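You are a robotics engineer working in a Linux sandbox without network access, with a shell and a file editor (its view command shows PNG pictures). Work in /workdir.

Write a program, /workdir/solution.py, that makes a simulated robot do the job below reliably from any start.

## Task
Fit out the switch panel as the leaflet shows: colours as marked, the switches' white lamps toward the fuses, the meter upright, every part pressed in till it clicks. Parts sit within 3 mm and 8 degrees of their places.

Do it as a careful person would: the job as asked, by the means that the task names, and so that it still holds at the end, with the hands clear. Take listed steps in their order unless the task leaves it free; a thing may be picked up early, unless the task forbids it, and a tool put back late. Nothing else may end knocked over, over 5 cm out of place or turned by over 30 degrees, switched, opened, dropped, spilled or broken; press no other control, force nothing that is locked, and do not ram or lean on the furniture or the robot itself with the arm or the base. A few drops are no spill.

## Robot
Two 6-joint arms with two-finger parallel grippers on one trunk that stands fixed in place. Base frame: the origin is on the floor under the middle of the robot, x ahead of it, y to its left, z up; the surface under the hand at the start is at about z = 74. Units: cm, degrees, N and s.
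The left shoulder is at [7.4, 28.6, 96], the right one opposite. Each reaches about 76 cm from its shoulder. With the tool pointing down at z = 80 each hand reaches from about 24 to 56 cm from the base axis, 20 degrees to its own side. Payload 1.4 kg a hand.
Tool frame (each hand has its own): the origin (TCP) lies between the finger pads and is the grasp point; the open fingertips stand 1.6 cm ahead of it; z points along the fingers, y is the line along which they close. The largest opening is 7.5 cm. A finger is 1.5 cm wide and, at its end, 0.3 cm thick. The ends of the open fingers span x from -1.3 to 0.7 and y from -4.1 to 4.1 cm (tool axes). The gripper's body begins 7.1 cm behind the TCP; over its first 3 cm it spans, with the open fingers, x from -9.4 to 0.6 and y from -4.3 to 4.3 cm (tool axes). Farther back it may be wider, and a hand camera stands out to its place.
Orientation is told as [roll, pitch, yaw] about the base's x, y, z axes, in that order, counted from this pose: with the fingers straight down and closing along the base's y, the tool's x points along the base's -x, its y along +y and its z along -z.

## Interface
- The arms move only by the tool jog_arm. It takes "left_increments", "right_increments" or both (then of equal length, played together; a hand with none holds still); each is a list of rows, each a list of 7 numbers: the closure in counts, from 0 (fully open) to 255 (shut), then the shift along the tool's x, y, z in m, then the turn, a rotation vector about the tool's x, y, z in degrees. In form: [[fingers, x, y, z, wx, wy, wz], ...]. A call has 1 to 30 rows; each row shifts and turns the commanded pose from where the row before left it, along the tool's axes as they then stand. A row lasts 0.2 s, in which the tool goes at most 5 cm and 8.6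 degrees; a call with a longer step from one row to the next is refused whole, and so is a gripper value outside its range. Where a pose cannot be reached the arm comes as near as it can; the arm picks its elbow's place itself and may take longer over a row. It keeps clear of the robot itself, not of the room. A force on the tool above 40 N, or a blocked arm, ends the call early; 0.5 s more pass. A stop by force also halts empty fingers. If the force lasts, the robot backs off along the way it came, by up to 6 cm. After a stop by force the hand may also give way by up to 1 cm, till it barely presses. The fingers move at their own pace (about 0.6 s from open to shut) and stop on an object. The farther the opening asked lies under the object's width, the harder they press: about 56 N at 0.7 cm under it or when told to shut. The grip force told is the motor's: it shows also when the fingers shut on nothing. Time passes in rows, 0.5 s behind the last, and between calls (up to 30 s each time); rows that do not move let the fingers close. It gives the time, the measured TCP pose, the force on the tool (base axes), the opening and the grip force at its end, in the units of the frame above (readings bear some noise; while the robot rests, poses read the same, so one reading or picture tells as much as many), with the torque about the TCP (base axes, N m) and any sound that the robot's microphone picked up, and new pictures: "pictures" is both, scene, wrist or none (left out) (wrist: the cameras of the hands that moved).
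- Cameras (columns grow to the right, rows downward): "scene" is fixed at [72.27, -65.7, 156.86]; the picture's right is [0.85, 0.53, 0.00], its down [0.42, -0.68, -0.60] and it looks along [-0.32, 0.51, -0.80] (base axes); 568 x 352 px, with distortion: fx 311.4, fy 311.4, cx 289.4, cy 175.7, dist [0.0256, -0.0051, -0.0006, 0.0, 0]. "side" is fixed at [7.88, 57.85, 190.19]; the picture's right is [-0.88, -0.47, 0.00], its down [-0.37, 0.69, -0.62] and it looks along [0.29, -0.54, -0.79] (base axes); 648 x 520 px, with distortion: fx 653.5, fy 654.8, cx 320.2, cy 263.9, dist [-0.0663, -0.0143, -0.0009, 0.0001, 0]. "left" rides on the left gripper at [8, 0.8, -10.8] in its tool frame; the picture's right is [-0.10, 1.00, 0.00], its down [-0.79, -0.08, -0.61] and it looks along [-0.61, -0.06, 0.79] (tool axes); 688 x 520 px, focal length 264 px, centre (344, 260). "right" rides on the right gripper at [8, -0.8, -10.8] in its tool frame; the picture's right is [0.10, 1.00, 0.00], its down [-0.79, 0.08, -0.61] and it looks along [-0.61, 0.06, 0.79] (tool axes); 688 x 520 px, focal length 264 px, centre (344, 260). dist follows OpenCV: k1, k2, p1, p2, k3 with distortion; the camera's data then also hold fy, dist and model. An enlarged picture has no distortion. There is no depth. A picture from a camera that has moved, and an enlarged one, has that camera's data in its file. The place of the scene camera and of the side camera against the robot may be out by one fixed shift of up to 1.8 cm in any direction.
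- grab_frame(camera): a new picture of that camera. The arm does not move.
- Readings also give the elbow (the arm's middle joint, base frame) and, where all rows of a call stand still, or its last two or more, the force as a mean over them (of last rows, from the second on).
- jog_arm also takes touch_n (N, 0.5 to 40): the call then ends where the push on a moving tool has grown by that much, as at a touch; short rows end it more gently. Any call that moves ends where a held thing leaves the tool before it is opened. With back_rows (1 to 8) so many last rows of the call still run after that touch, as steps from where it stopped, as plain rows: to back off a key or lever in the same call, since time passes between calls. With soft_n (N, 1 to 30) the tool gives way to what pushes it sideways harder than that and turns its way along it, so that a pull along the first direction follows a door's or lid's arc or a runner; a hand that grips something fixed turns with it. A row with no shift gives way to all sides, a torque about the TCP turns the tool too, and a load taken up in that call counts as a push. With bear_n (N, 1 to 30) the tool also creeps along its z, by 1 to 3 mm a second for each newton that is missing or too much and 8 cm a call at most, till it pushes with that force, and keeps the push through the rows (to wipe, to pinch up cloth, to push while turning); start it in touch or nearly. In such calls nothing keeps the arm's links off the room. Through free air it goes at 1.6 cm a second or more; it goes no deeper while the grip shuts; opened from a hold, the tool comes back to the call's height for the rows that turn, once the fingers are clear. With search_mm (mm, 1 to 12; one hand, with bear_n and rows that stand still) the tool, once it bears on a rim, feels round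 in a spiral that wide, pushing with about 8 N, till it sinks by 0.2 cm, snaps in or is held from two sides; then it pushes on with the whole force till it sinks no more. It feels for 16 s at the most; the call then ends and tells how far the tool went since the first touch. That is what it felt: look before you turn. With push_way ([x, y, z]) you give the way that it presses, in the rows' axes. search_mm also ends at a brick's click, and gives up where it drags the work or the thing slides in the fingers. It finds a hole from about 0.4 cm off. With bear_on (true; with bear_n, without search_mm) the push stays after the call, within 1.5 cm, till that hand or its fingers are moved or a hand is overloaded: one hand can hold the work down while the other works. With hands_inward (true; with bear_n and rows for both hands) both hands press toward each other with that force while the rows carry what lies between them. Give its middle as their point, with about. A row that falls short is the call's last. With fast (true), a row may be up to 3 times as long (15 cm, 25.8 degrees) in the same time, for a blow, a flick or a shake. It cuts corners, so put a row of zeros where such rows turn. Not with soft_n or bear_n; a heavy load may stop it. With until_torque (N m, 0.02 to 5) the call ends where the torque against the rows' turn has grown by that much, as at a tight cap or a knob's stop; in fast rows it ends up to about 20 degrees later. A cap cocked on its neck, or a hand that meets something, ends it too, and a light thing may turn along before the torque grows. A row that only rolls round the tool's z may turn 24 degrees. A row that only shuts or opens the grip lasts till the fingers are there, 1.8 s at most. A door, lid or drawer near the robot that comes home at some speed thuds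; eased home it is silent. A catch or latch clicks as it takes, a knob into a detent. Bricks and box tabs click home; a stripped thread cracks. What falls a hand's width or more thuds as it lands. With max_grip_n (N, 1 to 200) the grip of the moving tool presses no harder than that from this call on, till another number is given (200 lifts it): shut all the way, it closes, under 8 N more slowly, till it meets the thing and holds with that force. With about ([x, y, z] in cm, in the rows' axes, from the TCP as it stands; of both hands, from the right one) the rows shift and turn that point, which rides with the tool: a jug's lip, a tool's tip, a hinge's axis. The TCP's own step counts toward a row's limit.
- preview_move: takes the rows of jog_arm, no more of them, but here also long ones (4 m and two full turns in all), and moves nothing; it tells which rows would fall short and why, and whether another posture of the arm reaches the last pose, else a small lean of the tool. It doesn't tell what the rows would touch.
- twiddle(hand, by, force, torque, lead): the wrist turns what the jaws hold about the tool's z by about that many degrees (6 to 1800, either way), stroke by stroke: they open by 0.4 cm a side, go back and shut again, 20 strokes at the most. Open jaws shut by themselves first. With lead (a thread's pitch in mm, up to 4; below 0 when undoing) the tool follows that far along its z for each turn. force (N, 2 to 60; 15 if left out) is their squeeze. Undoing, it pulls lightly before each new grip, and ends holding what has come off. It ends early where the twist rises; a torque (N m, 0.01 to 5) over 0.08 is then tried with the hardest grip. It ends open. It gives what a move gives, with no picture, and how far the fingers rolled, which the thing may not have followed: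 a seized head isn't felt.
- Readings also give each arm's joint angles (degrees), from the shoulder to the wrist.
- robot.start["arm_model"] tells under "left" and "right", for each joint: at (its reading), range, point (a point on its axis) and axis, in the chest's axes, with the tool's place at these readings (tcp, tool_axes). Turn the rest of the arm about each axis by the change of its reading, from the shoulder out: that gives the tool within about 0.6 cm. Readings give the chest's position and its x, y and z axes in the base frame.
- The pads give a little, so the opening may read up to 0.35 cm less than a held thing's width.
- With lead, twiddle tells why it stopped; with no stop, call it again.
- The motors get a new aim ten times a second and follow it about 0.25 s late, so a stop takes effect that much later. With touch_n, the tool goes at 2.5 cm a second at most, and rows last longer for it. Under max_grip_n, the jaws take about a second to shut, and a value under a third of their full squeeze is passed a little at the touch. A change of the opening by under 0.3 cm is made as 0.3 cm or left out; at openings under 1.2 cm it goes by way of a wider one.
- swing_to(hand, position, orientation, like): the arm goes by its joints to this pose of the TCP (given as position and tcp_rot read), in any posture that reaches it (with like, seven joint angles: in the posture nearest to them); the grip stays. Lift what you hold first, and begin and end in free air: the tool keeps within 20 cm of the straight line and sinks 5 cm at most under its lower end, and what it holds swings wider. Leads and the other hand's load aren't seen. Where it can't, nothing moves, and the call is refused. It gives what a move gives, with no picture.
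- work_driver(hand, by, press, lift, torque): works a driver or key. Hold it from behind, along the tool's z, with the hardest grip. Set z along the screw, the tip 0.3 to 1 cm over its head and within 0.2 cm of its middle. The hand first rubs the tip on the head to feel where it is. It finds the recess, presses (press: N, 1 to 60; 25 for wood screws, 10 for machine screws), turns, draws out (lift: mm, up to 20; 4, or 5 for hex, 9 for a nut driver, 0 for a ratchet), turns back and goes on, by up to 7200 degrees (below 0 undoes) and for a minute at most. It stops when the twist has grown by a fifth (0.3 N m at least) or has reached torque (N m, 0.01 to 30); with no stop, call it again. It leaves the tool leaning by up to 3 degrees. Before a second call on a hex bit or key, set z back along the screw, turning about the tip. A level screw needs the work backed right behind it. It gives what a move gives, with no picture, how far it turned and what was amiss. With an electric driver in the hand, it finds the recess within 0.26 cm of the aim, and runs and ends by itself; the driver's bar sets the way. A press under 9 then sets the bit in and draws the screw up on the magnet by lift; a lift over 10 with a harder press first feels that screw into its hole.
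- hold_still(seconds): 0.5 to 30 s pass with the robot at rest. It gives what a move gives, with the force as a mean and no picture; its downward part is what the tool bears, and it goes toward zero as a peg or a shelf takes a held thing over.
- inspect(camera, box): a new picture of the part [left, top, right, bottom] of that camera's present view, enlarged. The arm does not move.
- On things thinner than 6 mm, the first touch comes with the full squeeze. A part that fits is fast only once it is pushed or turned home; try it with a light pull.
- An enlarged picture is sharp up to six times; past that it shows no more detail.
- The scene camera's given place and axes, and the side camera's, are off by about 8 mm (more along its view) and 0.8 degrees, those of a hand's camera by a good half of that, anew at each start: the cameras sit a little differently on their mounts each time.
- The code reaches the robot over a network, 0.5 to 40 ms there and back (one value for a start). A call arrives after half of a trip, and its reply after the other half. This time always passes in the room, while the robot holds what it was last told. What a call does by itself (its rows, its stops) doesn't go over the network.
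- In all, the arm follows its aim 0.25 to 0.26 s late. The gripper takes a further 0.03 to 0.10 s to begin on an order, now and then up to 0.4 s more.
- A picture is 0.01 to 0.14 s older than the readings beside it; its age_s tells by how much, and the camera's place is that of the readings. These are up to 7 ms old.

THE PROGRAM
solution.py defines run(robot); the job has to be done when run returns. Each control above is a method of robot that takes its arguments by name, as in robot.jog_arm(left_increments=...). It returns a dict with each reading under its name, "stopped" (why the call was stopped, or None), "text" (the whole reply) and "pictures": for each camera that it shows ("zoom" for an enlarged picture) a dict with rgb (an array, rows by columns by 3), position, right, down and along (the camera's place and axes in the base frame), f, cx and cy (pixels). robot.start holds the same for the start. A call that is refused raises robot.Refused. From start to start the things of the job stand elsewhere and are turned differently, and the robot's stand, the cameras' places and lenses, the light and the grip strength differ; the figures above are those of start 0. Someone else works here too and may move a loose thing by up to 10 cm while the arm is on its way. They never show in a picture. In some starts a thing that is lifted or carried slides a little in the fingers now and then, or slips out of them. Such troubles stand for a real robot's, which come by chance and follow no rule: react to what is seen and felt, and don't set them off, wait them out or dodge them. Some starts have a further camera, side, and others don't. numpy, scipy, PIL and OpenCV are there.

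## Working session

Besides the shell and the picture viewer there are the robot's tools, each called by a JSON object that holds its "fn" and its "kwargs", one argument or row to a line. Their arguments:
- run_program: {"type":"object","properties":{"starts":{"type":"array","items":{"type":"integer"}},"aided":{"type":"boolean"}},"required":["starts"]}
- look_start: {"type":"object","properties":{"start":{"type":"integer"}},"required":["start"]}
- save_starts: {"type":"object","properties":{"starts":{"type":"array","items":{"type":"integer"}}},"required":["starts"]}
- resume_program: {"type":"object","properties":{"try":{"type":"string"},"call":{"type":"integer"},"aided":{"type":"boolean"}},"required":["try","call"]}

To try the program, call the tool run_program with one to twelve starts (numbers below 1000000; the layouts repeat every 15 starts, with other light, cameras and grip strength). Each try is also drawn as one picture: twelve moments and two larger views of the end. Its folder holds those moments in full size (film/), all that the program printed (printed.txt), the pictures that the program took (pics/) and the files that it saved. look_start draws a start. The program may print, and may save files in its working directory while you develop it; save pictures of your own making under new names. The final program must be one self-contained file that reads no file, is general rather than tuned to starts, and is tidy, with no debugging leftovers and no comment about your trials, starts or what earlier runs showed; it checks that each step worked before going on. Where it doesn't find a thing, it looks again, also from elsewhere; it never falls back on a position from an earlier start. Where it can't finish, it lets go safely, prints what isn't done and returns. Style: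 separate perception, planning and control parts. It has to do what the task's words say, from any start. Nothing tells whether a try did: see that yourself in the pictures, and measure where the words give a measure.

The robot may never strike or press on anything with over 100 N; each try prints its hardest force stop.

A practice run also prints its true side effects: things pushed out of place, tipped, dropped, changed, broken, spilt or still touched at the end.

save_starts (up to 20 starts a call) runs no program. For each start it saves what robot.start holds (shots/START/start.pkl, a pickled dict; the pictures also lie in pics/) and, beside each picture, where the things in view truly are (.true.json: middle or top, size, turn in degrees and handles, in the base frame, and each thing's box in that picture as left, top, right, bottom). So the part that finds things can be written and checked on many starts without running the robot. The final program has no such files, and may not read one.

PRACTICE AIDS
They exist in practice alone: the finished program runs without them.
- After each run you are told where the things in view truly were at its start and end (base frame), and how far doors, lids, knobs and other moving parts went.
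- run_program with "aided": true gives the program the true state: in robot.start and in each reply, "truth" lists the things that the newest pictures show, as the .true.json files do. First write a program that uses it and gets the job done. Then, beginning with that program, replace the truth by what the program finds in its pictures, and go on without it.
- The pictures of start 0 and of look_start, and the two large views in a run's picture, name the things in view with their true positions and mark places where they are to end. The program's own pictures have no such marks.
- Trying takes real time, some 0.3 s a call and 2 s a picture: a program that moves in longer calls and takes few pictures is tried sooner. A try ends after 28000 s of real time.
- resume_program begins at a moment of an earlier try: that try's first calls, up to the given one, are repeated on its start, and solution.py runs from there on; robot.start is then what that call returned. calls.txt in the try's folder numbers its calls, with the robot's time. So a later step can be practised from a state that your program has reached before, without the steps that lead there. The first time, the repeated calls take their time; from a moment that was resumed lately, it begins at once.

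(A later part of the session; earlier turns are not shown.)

```bash
cd /workdir && cat src/j_handling.py src/k_job.py src/g4_touches.py dev/y3.py dev/spy.py dev/cache.py dev/log.py
```

```text
# =============================================================================================
# The job: handling a part
# =============================================================================================


class Handler:
    """Picks parts up, sets them down, drags them, puts them in and presses them home."""

    def __init__(self, lookout):
        self.lookout, self.scene = lookout, lookout.scene
        self.arms, self.chains = lookout.arms, lookout.chains

    def hover(self, arm, tool, height):
        """Brings the tool to stand this high over a pose."""
        q = arm.chain.joints_for(tool)
        if joint_margin(q) < 0:
            raise Setback("a pose is out of reach")
        self.lookout.go(arm, self.lookout.room(arm).raised(q, height))
        arm.reset_aim()

    def lift(self, arm, height):
        arm.slide_to(arm.chain.tool(self.lookout.room(arm).raised(arm.q, height)), pace=0.7)

    def sight_part(self, arm, kind, expected):
        """The pose of a loose part as the hand over it sees it."""
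        view = arm.look_at(apply(expected, kind.corners), 14).with_blinds(self.scene.blinds(without=kind))
        finding = track(kind, expected, view)
        if finding.sure:
            return finding.pose
        if finding.support < 0.1 and finding.in_sight > 0.15:
            raise Setback(f"the {kind.name} is not where it was")
        return expected

    def sight_panel(self, arm, kind):
        """The panel's pose as the hand over a part's place sees it."""
        scene = self.scene
        blinds = [body.planes for body in scene.part_bodies()]
        if arm.grip:
            blinds.append(moved_planes(arm.tool @ arm.grip.pose, arm.grip.kind.hull))
        around = apply(scene.panel @ kind.mouth, corners([-7, -5, 0], [7, 5, 0]))
        for look in (lambda: arm.look_at(around), arm.look):
            panel = near_panel(scene.panel, look().with_blinds(blinds))
            if panel is not None:
                scene.panel = levelled(panel)
                return panel
        self.lift(arm, 3)
        self.lookout.seek_panel()
        raise Setback("the panel is not where it was")

    def pick(self, arm, kind, transfer):
        """Takes a part from the bench and lifts it."""
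        part, grasp, fingers = transfer.start, transfer.grasp, hand_balls(transfer.opening)
        height = apply(part, kind.corners)[:, 2].max() + 0.9 - TABLE - height_of(carried(part @ grasp, fingers))
        arm.set_opening(transfer.opening)
        self.hover(arm, part @ grasp, height)
        part = self.sight_part(arm, kind, part)
        if np.linalg.norm((apply(part @ grasp, TIP) - apply(arm.tool, TIP))[:2]) > 0.25:
            arm.slide_to(shift(height * EZ) @ part @ grasp)
        for _ in range(2):
            above = max(0.15 - height_of(carried(part @ grasp, fingers)), 0)
            arm.reach(shift(above * EZ) @ part @ grasp)
            part = self.sight_part(arm, kind, part)
            miss = np.linalg.norm(apply(part @ grasp, TIP) + above * EZ - apply(arm.tool, TIP))
            if miss < 0.18:
                break
        if miss > 0.5:
            raise Setback(f"the fingers do not get round the {kind.name}")
        if kind.flat:
            arm.slide_to(shift(-height_of(carried(part @ grasp, fingers)) * EZ) @ part @ grasp, -1.0 * EZ)
        arm.grip = Grip(kind, pinched(kind, inv(arm.tool) @ part, grasp), transfer.width, transfer.opening)
        arm.set_opening(0, max_grip_n=kind.squeeze)
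        self.scene.loose.pop(kind)
        self.lift(arm, 3)
        self.check_grip(arm)

    def check_grip(self, arm):
        """Makes sure that the hand has the part, and finds how it sits there."""
        grip, tool = arm.grip, arm.tool
        if arm.opening < 0.5 * grip.width - 0.1:
            arm.grip = None
            raise Setback(f"the {grip.kind.name} is not in the hand")
        view = arm.look_at(apply(tool @ grip.pose, grip.kind.corners), 14)
        finding = held_finding(grip.kind, tool @ grip.pose, view, tool)
        if finding.sure:
            grip.pose = inv(tool) @ finding.pose

    def release(self, arm):
        """Eases off, lets the part go and lifts the hand. Gives the part's pose."""
        part, opening = arm.tool @ arm.grip.pose, max(arm.grip.opening, arm.opening + 2 * JAW_ROOM)
        height = apply(part, arm.grip.kind.corners)[:, 2].max() + 1 - apply(arm.tool, TIP)[2]
        arm.glide([(arm.aim_for(arm.tool), 3)], shake=0, rest=1)
        arm.grip = None
        arm.set_opening(opening)
        self.lift(arm, max(height, 1.5))
        return part

    def put_down(self, arm, goal=None):
        """Sets the held part down on the table, in this pose if that can be done."""
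        grip = arm.grip
        for _ in range(3):
            goal = resting_goal(self.chains, arm.chain, self.scene, grip, goal)
            if goal is None:
                raise Setback(f"there is no place for the {grip.kind.name}")
            if np.linalg.norm((grip.tools(goal) - arm.tool)[:2, 3]) < 0.8 and arm.tool[2, 3] < grip.tools(goal)[2, 3] + 3:
                break
            self.hover(arm, grip.tools(goal), 1.2)
            self.check_grip(arm)
        arm.slide_to(grip.tools(goal), -1.5 * EZ, apply(goal, grip.kind.shape.centre))
        self.scene.loose[grip.kind] = settled(grip.kind, self.release(arm))

    def insert(self, arm):
        """Starts the held part into its place, and leaves it standing there."""
        grip, kind = arm.grip, arm.grip.kind
        for attempt in range(4):
            self.hover(arm, grip.tools(self.scene.panel @ kind.mouth), 2.2 if kind.over else 1.0)
            self.check_grip(arm)
            mouth = self.sight_panel(arm, kind) @ kind.mouth
            ways = entries(arm.chain, self.scene.bodies(), grip, mouth)
            if not ways:
                raise Setback(f"the {kind.name} sits badly in the hand")
            depth = self.enter(arm, mouth, ways[attempt % len(ways)])
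            if depth > 0.35:
                self.release(arm)
                self.scene.fitted[kind] = kind.mouth @ shift(-depth * EZ)
                return
            self.lift(arm, 1.0)
        raise Setback(f"the {kind.name} does not find its way in")

    def enter(self, arm, mouth, way):
        """Tries a way in with a light push, and tells how deep the part got."""
        grip, point = arm.grip, mouth[:3, 3]

        def aim(T, force):
            return arm.aim_for(grip.tools(mouth @ T), -force * EZ, point)

        def part(force):
            return inv(mouth) @ arm.pushing_tool(-force * EZ, point) @ grip.pose

        arm.reach(grip.tools(mouth @ shift(0.3 * EZ) @ way.first))
        arm.glide([(aim(shift(-0.15 * EZ) @ way.first, 1), 8), (aim(way.swept, 2), 12)], rest=8)
        place = (part(2) @ inv(way.tilt))[:3, 3] * [1, 1, 0] + 0.03 * way.way
        arm.glide([(aim(shift(place) @ way.last, 2), 12)])
        return -part(2)[2, 3]

    def drag(self, kind, touch):
        """Drags a part over the table with the fingertips on its top."""
        arm, part = self.arms[touch.hand], self.scene.loose[kind]
        arm.set_opening(0, max_grip_n=10)
        self.hover(arm, shift(touch.point) @ touch.stance, 1.2)
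        part = self.sight_part(arm, kind, part)
        point = top_of(kind, part)
        arm.reach(shift(point + 0.3 * EZ) @ touch.stance)
        arm.slide_to(shift(point) @ touch.stance, -3 * EZ, point)
        path = point + np.linspace(0, touch.way, int(np.linalg.norm(touch.way) / 0.35) + 2)
        force = 1.5 * unit(touch.way) - 3 * EZ
        arm.glide([(arm.aim_for(shift(place) @ touch.stance, force, place), 1) for place in path], shake=0.3)
        self.scene.loose[kind] = shift((arm.tool @ inv(touch.stance))[:3, 3] * [1, 1, 0] - point * [1, 1, 0]) @ part
        self.lift(arm, 2.5)

    def press(self, kind):
        """Presses a part that stands in its place till it clicks, and tells whether it did."""
        scene = self.scene
        point = top_of(kind, scene.panel @ scene.fitted[kind])
        travel = max(scene.fitted[kind][2, 3] - kind.seat[2, 3], 0)
        touch = pressing_touch(self.chains, scene.bodies(without=kind), point, travel)
        if touch is None:
            raise Setback(f"there is no way to press the {kind.name}")
        arm = self.arms[touch.hand]
        arm.set_opening(0, max_grip_n=10)
        self.hover(arm, shift(point) @ touch.stance, 1.2)
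        point = top_of(kind, self.sight_panel(arm, kind) @ scene.fitted[kind])
        arm.reach(shift(point + 0.3 * EZ) @ touch.stance)
        arm.slide_to(shift(point) @ touch.stance, -3 * EZ, point)
        clicks, top, force = arm.clicks, point[2], 3
        while arm.clicks == clicks and force < 36:
            sunk = top - (arm.pushing_tool(-force * EZ, point) @ inv(touch.stance))[2, 3]
            point[2], force = top - np.clip(sunk, 0, travel), force + 3
            arm.glide([(arm.aim_for(shift(point) @ touch.stance, -force * EZ, point), 3)], shake=0.25, rest=3)
        arm.glide([(arm.aim_for(shift(point) @ touch.stance), 3 + force // 4)], shake=0, rest=1)
        self.lift(arm, 2)
        return arm.clicks > clicks
# =============================================================================================
# The job: from the first look to the last part
# =============================================================================================


class Job:
    def __init__(self, robot):
        self.lookout = Lookout(robot)
        self.handler = Handler(self.lookout)
        self.scene, self.chains = self.lookout.scene, self.lookout.chains
        self.doubts = {kind: [] for kind in PARTS}
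        self.last_seen = {}
        self.done = set()

    def carry(self, kind, transfer):
        arm = self.lookout.arms[transfer.hand]
        self.doubts[kind].append(transfer)
        self.handler.pick(arm, kind, transfer)
        if transfer.purpose == "fit":
            self.handler.insert(arm)
        else:
            self.handler.put_down(arm, transfer.goal)
        self.doubts[kind].pop()

    def advance(self, kind, staged=False):
        """Takes a loose part one step toward its place."""
        chains, scene, doubts = self.chains, self.scene, self.doubts[kind]
        transfer = next_transfer(chains, scene, kind, doubts, staged)
        if transfer is None and not kind.flat:
            transfer = fetching_transfer(chains, scene, kind, doubts)
        if transfer is None:
            touch = dragging_touch(chains, scene, kind)
            if touch:
                return self.handler.drag(kind, touch)
            transfer = fetching_transfer(chains, scene, kind, doubts)
        if transfer is None:
            raise Setback(f"there is no way to take the {kind.name}")
        self.carry(kind, transfer)

    def recover(self, kind):
        """After a setback: frees the hand, and sets down what it still holds."""
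        arm = self.lookout.active
        if arm is None:
            return
        if kind not in self.scene.loose and kind not in self.scene.fitted:
            self.last_seen[kind] = apply(arm.tool, TIP) * [1, 1, 0] + (TABLE + 0.6) * EZ
        self.handler.lift(arm, 2.5)
        if arm.grip:
            self.handler.check_grip(arm)
            self.handler.put_down(arm)

    def step(self, kind):
        if kind not in self.scene.fitted:
            self.lookout.measure(kind, self.last_seen.get(kind))
            self.advance(kind)
        elif self.lookout.measure_fitted(kind):
            if self.handler.press(kind):
                self.lookout.measure_fitted(kind)
                self.done.add(kind)

    def fit(self, kind):
        for _ in range(14):
            try:
                self.step(kind)
            except Setback as setback:
                print(f"{kind.name}: {setback}")
                try:
                    self.recover(kind)
                except Setback as setback:
                    print(f"{kind.name}: {setback}")
            if kind in self.done:
                return
# =============================================================================================
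# Planning: pressing and dragging with the shut fingers
# =============================================================================================

STIFFNESS = np.radians([80, 80, 80, 10, 10, 10.0])       # N m a degree, of each joint's motor


class Touch:
    """A hand, the point that its fingertips touch, the tool's pose from there, and a way to go."""

    def __init__(self, hand, point, stance, way=np.zeros(3)):
        self.hand, self.point, self.stance, self.way = hand, point, stance, way


def stances(count, steepest):
    """Random poses of the shut hand, with the lowest point of its fingertips at the origin."""
    yaws, leans, rolls = np.random.default_rng(0).uniform(0, [360, steepest, 360], (count, 3)).T
    R = (turn(EZ, yaws) @ turn(EY, leans) @ turn(EZ, rolls) @ pose(TOOL_DOWN))[:, :3, :3]
    tips = corners([-0.48, -0.28, 1.58], [0.6, 0.28, 1.58])
    weights = np.exp(-(R[:, 2] @ (tips - TIP).T) / 0.06)
    return pose(R) @ shift(-weights @ tips / weights.sum(axis=1, keepdims=True))


def torques(chain, q, point, force):
    """The joints' torques for a force with which the tool pushes at a point."""
    return np.asarray(force, float) @ jacobian(chain.frames(q), point)[..., 3:, :] / 100


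def top_of(kind, T):
    """Where a finger from above meets the part, over the middle of its main body."""
    middle = apply(T, kind.solids[0].vertices.mean(axis=0))
    share = min(ray_entry(moved_planes(T, solid.planes), middle + 10 * EZ, middle[None])[0]
                for solid in kind.solids)
    return middle + 10 * (1 - share) * EZ


def pressing_touch(chains, bodies, point, travel):
    """The way to press down on a point that bends the arm least, or None."""
    best, lowest = None, np.inf
    for chain in chains:
        choices = stances(6000, 45)
        q = chain.joints_for(shift(point) @ choices)
        bends = np.abs(torques(chain, q, point, -EZ) / STIFFNESS).max(axis=1)
        kept = np.argsort(np.where(joint_margin(q) > 4, bends, np.inf))[:400]
        costs = 12 * bends[kept] + sum(
            tool_costs(chain, bodies, shift(point + height * EZ) @ choices[kept], np.zeros(len(kept)), 4)
            for height in (1, -travel)) / 2
        if np.nanmin(np.r_[costs, np.inf]) < lowest:
            lowest, best = np.nanmin(costs), Touch(chain.hand, point, choices[kept[np.nanargmin(costs)]])
    return best


def dragging_touch(chains, scene, kind):
    """A way to drag a part by its top toward where it can be gripped, or None."""
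    start, bodies, grasps = scene.loose[kind], scene.bodies(without=kind), Grasps.of(kind)
    point, feet = top_of(kind, start), np.array([chain.base[:3, 3] for chain in chains])
    ways = np.array([[0, 0, 0]] + [length * rot(angle * EZ) @ EX for length in (3, 6, 10, 14, 19)
                                   for angle in range(0, 360, 15)])
    rim = np.c_[apply(start, kind.corners), np.zeros(len(kind.corners))]
    gaps = gap_to(bodies, carried(shift(np.linspace(0, ways, 20)), rim))
    distances = np.linalg.norm((point + ways)[:, None, :2] - feet[:, :2], axis=2).min(axis=1)
    kept = np.all(gaps >= np.minimum(0.8, gaps[0] - 0.05), axis=0) & (distances < distances[0] + 1)
    ways, distances = ways[kept], distances[kept]
    ends = shift(ways)[:, None] @ about(point, turn(EZ, np.array([-10, 10]))) @ start
    holds = np.min([hold_costs(chain, bodies, grasps, ends.reshape(-1, 4, 4)) + grasps.costs
                    for chain in chains], axis=(0, 2)).reshape(len(ways), -1)
    costs = np.minimum(holds, 5).mean(axis=1) + 0.08 * distances + 0.03 * np.linalg.norm(ways, axis=1)
    choices, options = stances(12000, 66), []
    for chain in chains:
        first = tool_costs(chain, bodies, shift(point) @ choices, np.zeros(len(choices)), margin=1)
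        usable = np.argsort(first)[:min(np.isfinite(first).sum(), 600)]
        options.append((chain, choices[usable[::len(usable) // 150 + 1]]))
    for k in np.argsort(costs):
        if costs[k] > costs[0] - 0.1:
            break
        path = shift(point + np.linspace(0, ways[k], int(np.linalg.norm(ways[k]) / 2) + 2))
        found = []
        for chain, usable in options:
            tools = (path[:, None] @ usable).reshape(-1, 4, 4)
            worst = tool_costs(chain, bodies, tools, np.zeros(len(tools)), margin=1)
            found += zip(worst.reshape(len(path), -1).max(axis=0), [chain.hand] * len(usable), usable)
        cost, hand, stance = min(found, key=lambda option: option[0], default=(np.inf, None, None))
        if np.isfinite(cost):
            return Touch(hand, point, stance, ways[k])
    return None
KEEP=True
def run(robot):
    robot=Counted(robot);J=Job(robot);L=J.lookout;s,d=quick(L,robot);z=pickle.load(open(f'/workdir/dev/zooms/{s}.pkl','rb'))
    L.scene.others={LEAFLET:z['others'][0],WOODEN_BLOCK:z['others'][1]};L.scene.surveyed=True
    L.seek(PARTS);print('found',len(L.scene.loose),CALLS,time.time()-T0)
    pickle.dump({k.name:T for k,T in L.scene.loose.items()},open('loose.pkl','wb'))
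    for k in {0:[FUSES[3],FUSES[2],POWER_OUTLET],11:[SWITCHES[1],VOLT_METER],7:[MASTER_KEY,FUSE_COVER]}[s]:
        for _ in range(4):
            try: J.step(k)
            except Setback as e:
                print('SETBACK',e)
                try: J.recover(k)
                except Setback as e: print('SETBACK2',e)
            if k in J.done: break
    L.park()
SHOTS=[];T0=time.time();CLOCK=[0]
def _draw(view,shape,T,txt):
    pts,n,px,sc,f=find_edges(shape,T,view,.06);im=np.ascontiguousarray(view.rgb[:,:,::-1]);u=view.project(apply(T,pts)) if len(pts) else []
    for a,b,g in zip(u,px,f): cv2.circle(im,tuple(np.round(a*8).astype(int)),10,(0,255,0) if g and np.linalg.norm(a-b)<2 else (255,0,255),-1,cv2.LINE_AA,3)
    cv2.putText(im,txt,(3,24),0,.8,(0,255,255),2);n=len(SHOTS);SHOTS.append(txt);cv2.imwrite(f'f{n:03d}.jpg',im);return n
def _spy(name,viewarg,guess=None):
    f=globals()[name]
    def g(*a,**k):
        t=time.time();r=f(*a,**k);v=a[viewarg]
        if isinstance(r,Finding):
            d=twist_of(inv(a[guess])@r.pose) if guess else twist_of(inv(a[1]@r.kind.seat)@r.pose) if name[0]=='p' else r.pose[:3,3]
            n=_draw(v,r.kind.shape,r.pose,f'{len(SHOTS)} {name[:5]} {r.support:.2f} {r.share:.2f} {r.in_sight:.1f}');print(f'   f{n} {name} {r.kind.name} su{r.support:.2f} sh{r.share:.2f} in{r.in_sight:.1f}',d,f'{time.time()-t:.1f}s')
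            if KEEP or not r.sure: pickle.dump((name,r.kind.name,pack(v),[x for x in a if isinstance(x,np.ndarray)]),open(f'f{n:03d}.pkl','wb'))
        elif name=='near_panel':
            n=_draw(v,PANEL,a[0] if r is None else r,f'{len(SHOTS)} panel');print(f'   f{n} panel',None if r is None else twist_of(inv(a[0])@r))
            if r is None: pickle.dump((name,None,pack(v),[a[0]]),open(f'f{n:03d}.pkl','wb'))
        else: n=len(SHOTS);SHOTS.append(0);cv2.imwrite(f'f{n:03d}.jpg',v.rgb[:,:,::-1]);print(f'   f{n} {name} none',[k.name for k in a[0]],a[2],f'{time.time()-t:.1f}s')
        return r
    globals()[name]=g
KEEP=False
_spy('track',2,1);_spy('held_finding',2,1);_spy('plugged_finding',2);_spy('near_panel',1);_spy('recognise',1)
def _wrap(cls,name,info=lambda *a:'',after=None):
    f=getattr(cls,name)
    def g(self,*a,**k):
        if info: print(f'[{CLOCK[0]:.0f}s c{CALLS[0]} r{time.time()-T0:.0f}] {name}',info(self,*a))
        r=f(self,*a,**k)
        if after: print('   ->',after(self,r,*a))
        return r
    setattr(cls,name,g)
CALLS=[0]
class Counted:
    def __init__(s,r): s._r=r
    def __getattr__(s,n):
        f=getattr(s._r,n)
        if n in('start','Refused'): return f
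        def g(**k):
            CALLS[0]+=1;r=f(**k);CLOCK[0]=r.get('time',CLOCK[0])
            x=[l for l in r['text'].split('\n') if l and not l.startswith(('left_','right_','chest','time'))]
            if n=='jog_arm' and x: print('   TEXT',x,r['stopped'])
            return r
        return g
_wrap(Job,'carry',lambda s,k,t:f'{k.name} {t.purpose} {t.hand} w{t.width:.2f} lean{tilt_of(t.start@t.grasp):.0f}>{tilt_of(t.goal@t.grasp):.0f} at{t.start[:2,3]} to{t.goal[:2,3]} tip{apply(t.grasp,TIP)}')
_wrap(Handler,'pick',None,lambda s,r,a,k,t:f'picked open{a.opening:.2f} vs plan {twist_of(a.grip.pose@t.grasp)}')
_wrap(Handler,'put_down');_wrap(Handler,'insert');_wrap(Handler,'drag',lambda s,k,t:f'{k.name} {t.hand} {t.point} {t.way} lean{tilt_of(t.stance):.0f}')
_wrap(Handler,'enter',None,lambda s,r,a,m,w:f'enter {w.way[:2]} depth{r:.2f} rel{twist_of(inv(m)@a.tool@a.grip.pose)} lean{tilt_of(a.tool):.0f}')
_wrap(Handler,'press',lambda s,k:k.name,lambda s,r,k:f'click {r}')
_wrap(Arm,'reach',None,lambda s,r,T:f'reach miss {apply(s.tool,TIP)-apply(T,TIP)}')
_pt=Arm.pushing_tool
def _pt2(s,F,p):
    r=_pt(s,F,p)
    if np.linalg.norm(F)>2.9: print(f'     push {np.linalg.norm(F):.0f} tip{apply(r,TIP)-p} z{apply(r,TIP)[2]:.2f} bend{s.aim-s.q} F{s.reply[s.hand+"_ft_force"]}')
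    return r
Arm.pushing_tool=_pt2
def cached(robot):
    for s in range(14):
        st=pickle.load(open(f'/workdir/shots/{s}/start.pkl','rb'))
        if np.allclose(st['right_position'],robot.start['right_position'],atol=.05) and np.allclose(st['left_position'],robot.start['left_position'],atol=.05):
            return s,pickle.load(open(f'/workdir/dev/survey/{s}.pkl','rb'))
def quick(L,robot):
    s,d=cached(robot)
    for h,a in L.arms.items():
        a.chain.set_errors(d['errors'][h]);a.wood=d['wood'][h];a.reset_aim();a.move([PARKED[h]],settle=False)
    L.scene.panel=d['panel'];return s,d
import pickle,time,builtins
np.set_printoptions(precision=2,suppress=True,linewidth=190)
LOG=open('log.txt','w')
def print(*a): builtins.print(*a,file=LOG,flush=True)
def pack(v): return (v.rgb,v.lens,v.camera,v.wood,v.blinds)
```

```bash
cd /workdir && cat src/e_vision.py src/f3_recognising.py
```

```text
# =============================================================================================
# Perception: pictures, colours, and the fitting of shapes
# =============================================================================================

# Tints, told by log(red / green) and log(blue / green) against the bench's wood:
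# direction and its tolerance in degrees, and the strength from which the tint counts.
TINTS = {"red": (0, 28, 0.5), "orange": (-60, 17, 0.45), "yellow": (-90, 11, 0.5),
         "green": (198, 28, 0.45), "blue": (126, 24, 0.8)}
NEUTRAL = np.array([-0.2, 0.33])
WOOD = np.array([190.0, 152.0, 106.0])


def wood_colour(rgb):
    hsv = cv2.cvtColor(rgb, cv2.COLOR_RGB2HSV)
    wooden = cv2.inRange(hsv, (9, 60, 70), (25, 180, 255)) > 0
    return np.median(rgb[wooden], axis=0) if wooden.mean() > 0.1 else WOOD


def level(colour, logs):
    """A measure that is higher on things of this colour than around them."""
    red, green, blue = np.moveaxis(logs, -1, 0)
    if colour in TINTS:
        way = np.radians(TINTS[colour][0])
        return (red - green) * np.cos(way) + (blue - green) * np.sin(way)
    if colour in ("black", "hole"):
        return -np.maximum(np.maximum(red, green - 0.2), blue - 0.55)
    if colour == "white":
        return np.minimum(np.minimum(red + 0.55, green + 0.35), blue)
    if colour == "timber":
        return 2 * green
    return 2 * (blue - 0.6 * red)


def likeness(colour, logs):
    """From 0 to 1: how surely a pixel has this colour."""
    red, green, blue = np.moveaxis(logs, -1, 0)
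    tint = np.stack([red - green, blue - green], axis=-1)
    if colour in TINTS:
        way, tolerance, strength = TINTS[colour]
        off = np.abs((heading(tint) - way + 180) % 360 - 180)
        return (ramp(level(colour, logs), 0.6 * strength, 1.4 * strength)
                * ramp(off, 1.4 * tolerance, 0.6 * tolerance))
    grey = ramp(np.linalg.norm(tint - NEUTRAL, axis=-1), 0.36, 0.2)
    if colour == "hole":
        return ramp(level(colour, logs), 0.8, 1.3)
    if colour == "black":
        darkness = level(colour, logs)
        return np.maximum(ramp(darkness, 1.0, 1.4), grey * ramp(darkness, 0.3, 0.7))
    if colour == "timber":
        return ramp(np.linalg.norm(tint, axis=-1), 0.25, 0.12) * ramp(green, -0.9, -0.5)
    return grey * (ramp(green, -0.4, 0.0) if colour == "white" else ramp(green, -0.9, -0.5))


class View:
    """A picture, its camera's pose, and the convex bodies that may hide things in it."""

    def __init__(self, rgb, lens, camera, wood, blinds=()):
        self.rgb, self.lens, self.camera, self.wood = rgb, lens, camera, wood
        self.blinds = list(blinds)
        self.eye = camera[:3, 3]
        self.size = np.array(rgb.shape[1::-1])

    def with_blinds(self, blinds):
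        return View(self.rgb, self.lens, self.camera, self.wood, self.blinds + list(blinds))

    def logs(self, rgb):
        return np.log(rgb + 12.0) - np.log(self.wood + 12.0)

    def project(self, points):
        local = apply(inv(self.camera), points)
        return local[..., :2] / np.maximum(local[..., 2:], 1e-3) * self.lens[0, 0] + self.lens[:2, 2]

    def rays(self, pixels):
        flat = (np.asarray(pixels, float) - self.lens[:2, 2]) / self.lens[0, 0]
        return unit(np.concatenate([flat, np.ones_like(flat[..., :1])], -1) @ self.camera[:3, :3].T)

    def on_level(self, pixels, height):
        """Where these pixels' rays meet a level plane."""
        rays = self.rays(pixels)
        return self.eye + rays * ((height - self.eye[2]) / np.minimum(rays[..., 2:], -1e-3))

    def shows(self, points, border=2.0, grown=0.1):
        pixels = self.project(points)
        seen = np.all((pixels > border) & (pixels < self.size - 1 - border), axis=-1)
        for planes in self.blinds:
            seen &= ray_entry(planes, self.eye, points, grown) > 1
        return seen

    def sample(self, pixels):
        pixels = pixels.astype(np.float32)
        if not hasattr(self, "smooth"):
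            self.smooth = cv2.GaussianBlur(self.rgb.astype(np.float32), (0, 0), 0.7)
        return cv2.remap(self.smooth, pixels[..., 0], pixels[..., 1], cv2.INTER_LINEAR,
                         borderMode=cv2.BORDER_REPLICATE)


def outline_points(shape, T, view):
    """The points of the shape's outlines that the view shows, with tangent, outward way, colour."""
    eye = apply(inv(T), view.eye)
    ray = unit(shape.core - eye)
    kept = np.nonzero(np.sum(ray * shape.first, axis=1) * np.sum(ray * shape.second, axis=1) < 0)[0]
    along, owner, colour = shape.along[kept], shape.owner[kept], shape.colour[kept]
    outward = unit(np.cross(along, ray[kept]))
    first, second = shape.first[kept], shape.second[kept]
    outward *= np.sign(np.sum(outward * (first + second), axis=1, keepdims=True))
    face = np.where(np.sum(outward * (first - second), axis=1, keepdims=True) > 0, first, second)
    points = shape.core[kept] + shape.bevel[kept, None] * face
    seen = view.shows(apply(T, points)) & (np.abs(np.sum(along * ray[kept], axis=1)) < 0.99)
    for number, prism in enumerate(shape.prisms):
        if not prism.flat:
            hidden = ray_entry(prism.planes, eye, points, -0.015) < 1
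            merged = np.isfinite(ray_entry(prism.planes, eye, points + 0.05 * outward))
            merged &= (colour == prism.colour) & ~shape.printed[kept]
            seen &= (owner == number) | ~(hidden | merged)
    return points[seen], along[seen], outward[seen], colour[seen]


def find_edges(shape, T, view, reach):
    """Looks across the shape's outlines, up to reach cm to each side, for the picture's edges.

    Gives the outline points, their pixel normals, the pixels found, the pixels per cm there,
    and whether an edge was found.
    """
    points, along, outward, colour = outline_points(shape, T, view)
    if not len(points):
        return points, np.zeros((0, 2)), np.zeros((0, 2)), np.zeros(0), np.zeros(0, bool)
    pixels = view.project(apply(T, points))
    tangent = unit(view.project(apply(T, points + 0.01 * along)) - pixels)
    normal = (view.project(apply(T, points + 0.01 * outward)) - pixels) / 0.01
    normal -= tangent * np.sum(normal * tangent, axis=1, keepdims=True)
    scale, normal = np.linalg.norm(normal, axis=1), unit(normal)
    step = np.maximum(reach * scale / 14, 0.5)
    places = np.arange(-18, 19)
    lines = pixels[:, None] + (step[:, None] * places)[..., None] * normal[:, None]
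    rgb = sum(view.sample(lines + side * tangent[:, None]) for side in (-1.5, 0, 1.5)) / 3
    logs = view.logs(rgb)
    levels = np.zeros(rgb.shape[:2])
    for name in set(colour):
        levels[colour == name] = level(name, logs[colour == name])
    fall = -gaussian_filter1d(levels, 1.6, axis=1, order=1)
    contrast = np.linalg.norm(gaussian_filter1d(rgb, 1.4, axis=1, order=1), axis=2)
    merit = np.sqrt(np.clip(fall, 0, None) * contrast) * np.exp(-0.5 * (places / 14) ** 2)
    rough = merit.argmax(axis=1)
    best = np.where(np.abs(places - places[rough, None]) <= 3, contrast, -1).argmax(axis=1)
    best = np.clip(best, 1, len(places) - 2)
    rows = np.arange(len(points))
    before, peak, after = (contrast[rows, best + k] for k in (-1, 0, 1))
    fine = np.clip(0.5 * (before - after) / np.minimum(before - 2 * peak + after, -1e-6), -1, 1)
    found = (peak >= np.maximum(before, after)) & (peak > 1.2) & (fall[rows, rough] > 0.02)
    found &= np.abs(places[best]) < 16
    return points, normal, pixels + ((places[best] + fine) * step)[:, None] * normal, scale, found


class Fit:
    """A fitted pose, its information matrix, and the share of the outlines that bear it out."""

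    def __init__(self, T, information, share, count):
        self.pose, self.information, self.share, self.count = T, information, share, count


def fit_shape(shape, guess, views, spread, reaches=(0.4, 0.25, 0.12, 0.07, 0.05), expected=None,
              axes=np.eye(3)):
    """Moves the shape till its outlines lie on the views' edges.

    spread tells how far the pose may lie from the expected one: degrees about the axes, then cm
    along them at the shape's centre. A seventh unknown takes up the swelling of bright or dark
    things by blur, which would otherwise pass for distance.
    """
    expected = guess if expected is None else expected
    basis = block_diag(axes, axes, 1)
    prior = basis @ np.diag(1 / np.r_[spread, 0.5] ** 2) @ basis.T
    T, swelling = guess, 0.0
    for reach in reaches:
        edges = [find_edges(shape, T, view, reach) for view in views]
        for _ in range(3):
            centre = apply(T, shape.centre)
            rows, misses, scales = [], [], []
            for view, (points, normal, pixels, scale, found) in zip(views, edges):
                world = apply(T, points[found])
                local = apply(inv(view.camera), world)
                normal, depth = normal[found], local[:, 2:]
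                slope = np.c_[normal, -np.sum(normal * local[:, :2], axis=1) / depth[:, 0]]
                slope = slope * view.lens[0, 0] / depth @ view.camera[:3, :3].T
                rows.append(np.c_[np.radians(np.cross(world - centre, slope)), slope,
                                  np.ones(len(world))])
                misses.append(np.sum((pixels[found] - view.project(world)) * normal, axis=1))
                scales.append(scale[found])
            rows, misses, scales = map(np.concatenate, (rows, misses, scales))
            noises = np.hypot(0.6, (0.008 + reach / 8) * scales)
            misses -= swelling
            weight = 1 / (noises ** 2 + misses ** 2) / 4
            information = rows.T @ (weight[:, None] * rows)
            strayed = np.r_[rotvec(T[:3, :3] @ expected[:3, :3].T),
                            centre - apply(expected, shape.centre), swelling]
            step = np.linalg.solve(information + prior, rows.T @ (weight * misses) - prior @ strayed)
            T, swelling = about(centre, nudge(step[:6])) @ T, swelling + step[6]
    count = sum(len(found) for *_, found in edges)
    coupling = information[:6, 6]
    information = information[:6, :6] - np.outer(coupling, coupling) / (information + prior)[6, 6]
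    return Fit(T, information, np.sum(np.abs(misses) < np.hypot(1.2, 0.045 * scales)) / max(count, 1), count)


class Patch(View):
    """The part of a view around a point, as a camera aimed at that point would show it."""

    def __init__(self, view, point, radius, density):
        half = int(radius * density) + 1
        focal = density * np.linalg.norm(point - view.eye)
        axes = align(view.camera[:3, 2], point - view.eye) @ view.camera[:3, :3]
        lens = np.array([[focal, 0, half], [0, focal, half], [0, 0, 1]])
        super().__init__(np.zeros((2 * half + 1,) * 2 + (3,)), lens, pose(axes, view.eye), view.wood)
        grid = np.stack(np.meshgrid(*[np.arange(2 * half + 1)] * 2), axis=-1).reshape(-1, 2)
        points = self.eye + self.rays(grid) * focal / density
        self.rgb = view.sample(view.project(points).reshape(*self.size, 2))
        self.clear = view.shows(points).reshape(self.size).astype(np.float32)
        self.maps = {}

    def likeness(self, colour):
        if colour not in self.maps:
            self.maps[colour] = likeness(colour, self.logs(self.rgb)).astype(np.float32) * self.clear
        return self.maps[colour]

    def paint(self, shape, T):
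        """For each colour the pixels where the shape would show it, and the rim around them all."""
        height = apply(inv(T), self.eye)[2]
        names = sorted(set(shape.colour))
        canvas = np.zeros(self.size, np.uint8)
        for prism in sorted(shape.prisms, key=lambda p: (
                -abs(height - np.clip(height, p.bottom, p.top)), p.flat == (height > p.top))):
            pixels = np.clip(self.project(apply(T, prism.vertices)), -2000, 2000)
            cv2.fillConvexPoly(canvas, cv2.convexHull(np.round(pixels * 8).astype(np.int32)),
                               names.index(prism.colour) + 1, shift=3)
        rim = (cv2.dilate(canvas, np.ones((7, 7))) > 0) & (canvas == 0)
        return {name: canvas == number + 1 for number, name in enumerate(names)}, rim

    def terms(self, shape, T):
        """Pairs of evidence and mask; their products add up to the support for this pose."""
        masks, rim = self.paint(shape, T)
        terms = [(2 * self.likeness(name) - 0.7 * self.clear - 0.3, mask)
                 for name, mask in masks.items()]
        return terms + [(-self.likeness(shape.prisms[0].colour), rim)]

    def support(self, shape, T):
        """How well the colours bear the pose out, from -1 to 1, and the share of it in sight."""
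        terms = self.terms(shape, T)
        body = np.any([mask for _, mask in terms[:-1]], axis=0)
        in_sight = self.clear[body].sum()
        total = sum((evidence * self.clear)[mask].sum() for evidence, mask in terms)
        return total / max(in_sight, 1), in_sight / max(body.sum(), 1)

    def slide(self, shape, T):
        """The level shift of the shape that the colours bear out best, and the support for it."""
        terms = self.terms(shape, T)
        left, top, width, height = cv2.boundingRect(terms[-1][1].astype(np.uint8))
        if not width:
            return -np.inf, T
        window = np.s_[top:top + height, left:left + width]
        total = sum(cv2.matchTemplate(evidence, mask[window].astype(np.float32), cv2.TM_CCORR)
                    for evidence, mask in terms if mask.any())
        _, best, _, corner = cv2.minMaxLoc(total)
        centre = apply(T, shape.centre)
        moved = self.on_level(self.project(centre) + corner - [left, top], centre[2])
        return best, shift(moved - centre) @ T


def patch_for(shape, view, point, slack, fineness=1.0):
    return Patch(view, point, 1.15 * shape.radius + slack, fineness * max(24 / shape.radius, 6))


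def rough_poses(shape, rests, view, near, slack, count=4):
    """The likeliest few unlike poses of a shape that rests on a level top close to a point."""
    patch = patch_for(shape, view, near + EZ * (apply(rests[0], shape.centre)[2]), slack)
    step = 12 if shape.radius < 5 else 4
    tried = []
    for rest, yaw in itertools.product(rests, range(0, 360, step)):
        tried.append(patch.slide(shape, shift(near) @ turn(EZ, yaw) @ rest))
    chosen = []
    for _, T in sorted(tried, key=lambda item: -item[0]):
        if len(chosen) < count and all(np.linalg.norm(rotvec(T[:3, :3].T @ other[:3, :3])) > 2.5 * step
                                       for other in chosen):
            chosen.append(T)
    return chosen
# =============================================================================================
# Perception: telling the parts and their poses, on the bench, in the hand and in the panel
# =============================================================================================

# How far a pose may stray from the expected one: degrees about three axes, then cm along them.
RESTING = [1.5, 1.5, 15, 1, 1, 0.1]
LEANING = [25, 25, 25, 1, 1, 0.3]
PINCHED = [2, 8, 2, 0.25, 0.1, 0.25]
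SLIPPED = [12, 25, 12, 0.6, 0.2, 0.6]
PLUGGED = [4, 4, 2, 0.12, 0.12, 0.8]


class Finding:
    """A part's pose as fitted to a view, and how well outlines and colours bear it out."""

    def __init__(self, kind, guess, view, spread, reach=0.4, **options):
        reaches = [r for r in (0.7, 0.4, 0.25, 0.12, 0.07, 0.05) if r <= reach]
        fit = fit_shape(kind.shape, guess, [view], spread, reaches, **options)
        patch = patch_for(kind.shape, view, apply(fit.pose, kind.shape.centre), 0.3, 2)
        self.kind, self.pose, self.share = kind, fit.pose, fit.share * (fit.count > 25)
        self.support, self.in_sight = patch.support(kind.shape, fit.pose)
        self.score = (self.support + self.share) / 2 * ramp(self.in_sight, 0, 0.3)
        self.sure = self.share > 0.68 and self.support > 0.1


def best_of(findings):
    return max(findings, key=lambda finding: finding.score, default=None)


def either_way(kind, T):
    """The pose, and for a part with a mark also the pose with the mark at the other end."""
    return [T, T @ turn(EZ, 180)] if kind.marked else [T]


def leaning_finding(kind, guesses, view, height):
    """The best fit of a part that leans on something, with its foot at this height."""
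    tilts = [np.eye(4)] + [turn(rot(angle * EZ) @ EX, 22) for angle in range(0, 360, 60)]
    finding = best_of(Finding(kind, about(apply(T, kind.shape.centre), tilt) @ T, view, LEANING)
                      for T in guesses for tilt in tilts)
    finding = Finding(kind, finding.pose, view, LEANING)
    ray = apply(finding.pose, kind.shape.centre) - view.eye
    finding.pose = shift(ray / ray[2] * (height - apply(finding.pose, kind.corners)[:, 2].min())) @ finding.pose
    return finding


def resting_finding(kind, view, near, slack):
    """The likeliest pose of a part that lies on a level top, close to a point of that top."""
    guesses = rough_poses(kind.shape, kind.rests, view, near, slack, count=6)
    findings = sorted((Finding(kind, T, view, RESTING) for T in guesses), key=lambda f: -f.score)
    best = findings[0]
    if best.support < 0:
        return best
    slides = (-1.2, -0.6, 0, 0.6, 1.2) if kind.shape.radius > 5 else (0,)
    best = best_of([best] + [Finding(kind, T @ shift(slide * EX), view, RESTING)
                             for T in either_way(kind, best.pose) for slide in slides])
    if best.share < 0.8 and best.support > 0.25:
        leaning = leaning_finding(kind, [finding.pose for finding in findings[:3]], view, near[2])
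        if leaning.share > max(best.share + 0.15, 0.8):
            return leaning
    return best


def recognise(kinds, view, point, slack, tops):
    """The part of these kinds that the view shows near a point, on the table or on one of the tops.

    tops are pairs of a height and the convex body whose top it is.
    """
    nears = [view.on_level(view.project(point), height + 0.6) - 0.6 * EZ for height, _ in tops]
    nears = [near for near, (_, planes) in zip(nears, tops)
             if np.max(planes[:, :3] @ (near - 0.2 * EZ) + planes[:, 3]) < slack / 2]
    nears.append(view.on_level(view.project(point), TABLE + 0.6) - 0.6 * EZ)
    findings = [resting_finding(kind, view, near, slack + 0.3 * kind.shape.radius)
                for kind in kinds for near in nears]

    def borne(finding):
        centre, foot = apply(finding.pose, finding.kind.shape.centre), apply(finding.pose, finding.kind.corners)[:, 2].min()
        over = [height for height, planes in tops if np.max(planes[:, :3] @ [*centre[:2], height - 0.2] + planes[:, 3]) < 0]
        return abs(foot - max(over, default=TABLE)) < 0.6

    return best_of(finding for finding in findings if finding.sure and finding.in_sight > 0.5 and borne(finding))


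def track(kind, guess, view):
    """The fit of a part that has stayed about where it was."""
    spread = [3, 3, 8, 0.35, 0.35, 0.12]
    return best_of(Finding(kind, guess, view, spread, reach) for reach in (0.25, 0.7))


def pinched(kind, in_hand, grasp):
    """A part's pose in the hand after the jaws have squared it up and centred it."""
    along = in_hand[1, :3]
    axis = np.sign(along) * (np.abs(along) == np.abs(along).max())
    T = about(TIP, pose(align(in_hand[:3, :3] @ axis, EY))) @ in_hand
    middle = apply(grasp, TIP) if angle_between(grasp[:3, 1], axis) < 1 else kind.shape.centre
    return shift(-apply(T, middle)[1] * EY) @ T


def held_finding(kind, guess, view, tool):
    """The fit of a part in the hand; it may have slid or swung between the fingers."""
    axes = tool[:3, :3]
    best = best_of(Finding(kind, guess, view, PINCHED, reach, axes=axes) for reach in (0.25, 0.7))
    if best.share < 0.8:
        moves = [nudge(twist * size) for twist in np.diag([0, 18, 0, 0.5, 0, 0.5])[[1, 3, 5]] for size in (-2, -1, 1, 2)]
        other = best_of(Finding(kind, tool @ about(TIP, move) @ inv(tool) @ guess, view, SLIPPED, axes=axes) for move in moves)
        if other.sure and other.score > best.score + 0.1:
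            return other
    return best


def plugged_finding(kind, panel, view):
    """The fit of a part that stands in its place in the panel, at whatever depth."""
    guesses = [panel @ kind.mouth @ shift(-depth * EZ) for depth in np.arange(kind.depth, 0, -0.35)]
    return best_of(Finding(kind, T, view, PLUGGED, 0.25, axes=panel[:3, :3]) for T in guesses)


def near_panel(panel, view):
    """The panel's pose as this view shows it, if it has stayed about where it was; else None."""
    for reaches in ((0.25, 0.12, 0.07), (1.5, 1, 0.7, 0.4, 0.25, 0.12, 0.07)):
        fit = fit_shape(PANEL, panel, [view], [0.6, 0.6, 4, 1.5, 1.5, 0.15], reaches)
        if fit.share > 0.62 and fit.count > 80:
            return fit.pose
    return None


def settled(kind, T):
    """The pose in which a part that is let go in this pose, just over the table, comes to rest."""
    rest = rest_pose(kind.shape, -T[2, :3])
    tipped = align(T[:3, :3] @ rest[2, :3], EZ) @ T[:3, :3]
    return pose(tipped @ rest[:3, :3].T, [*apply(T, kind.shape.centre)[:2], TABLE]) @ rest
```

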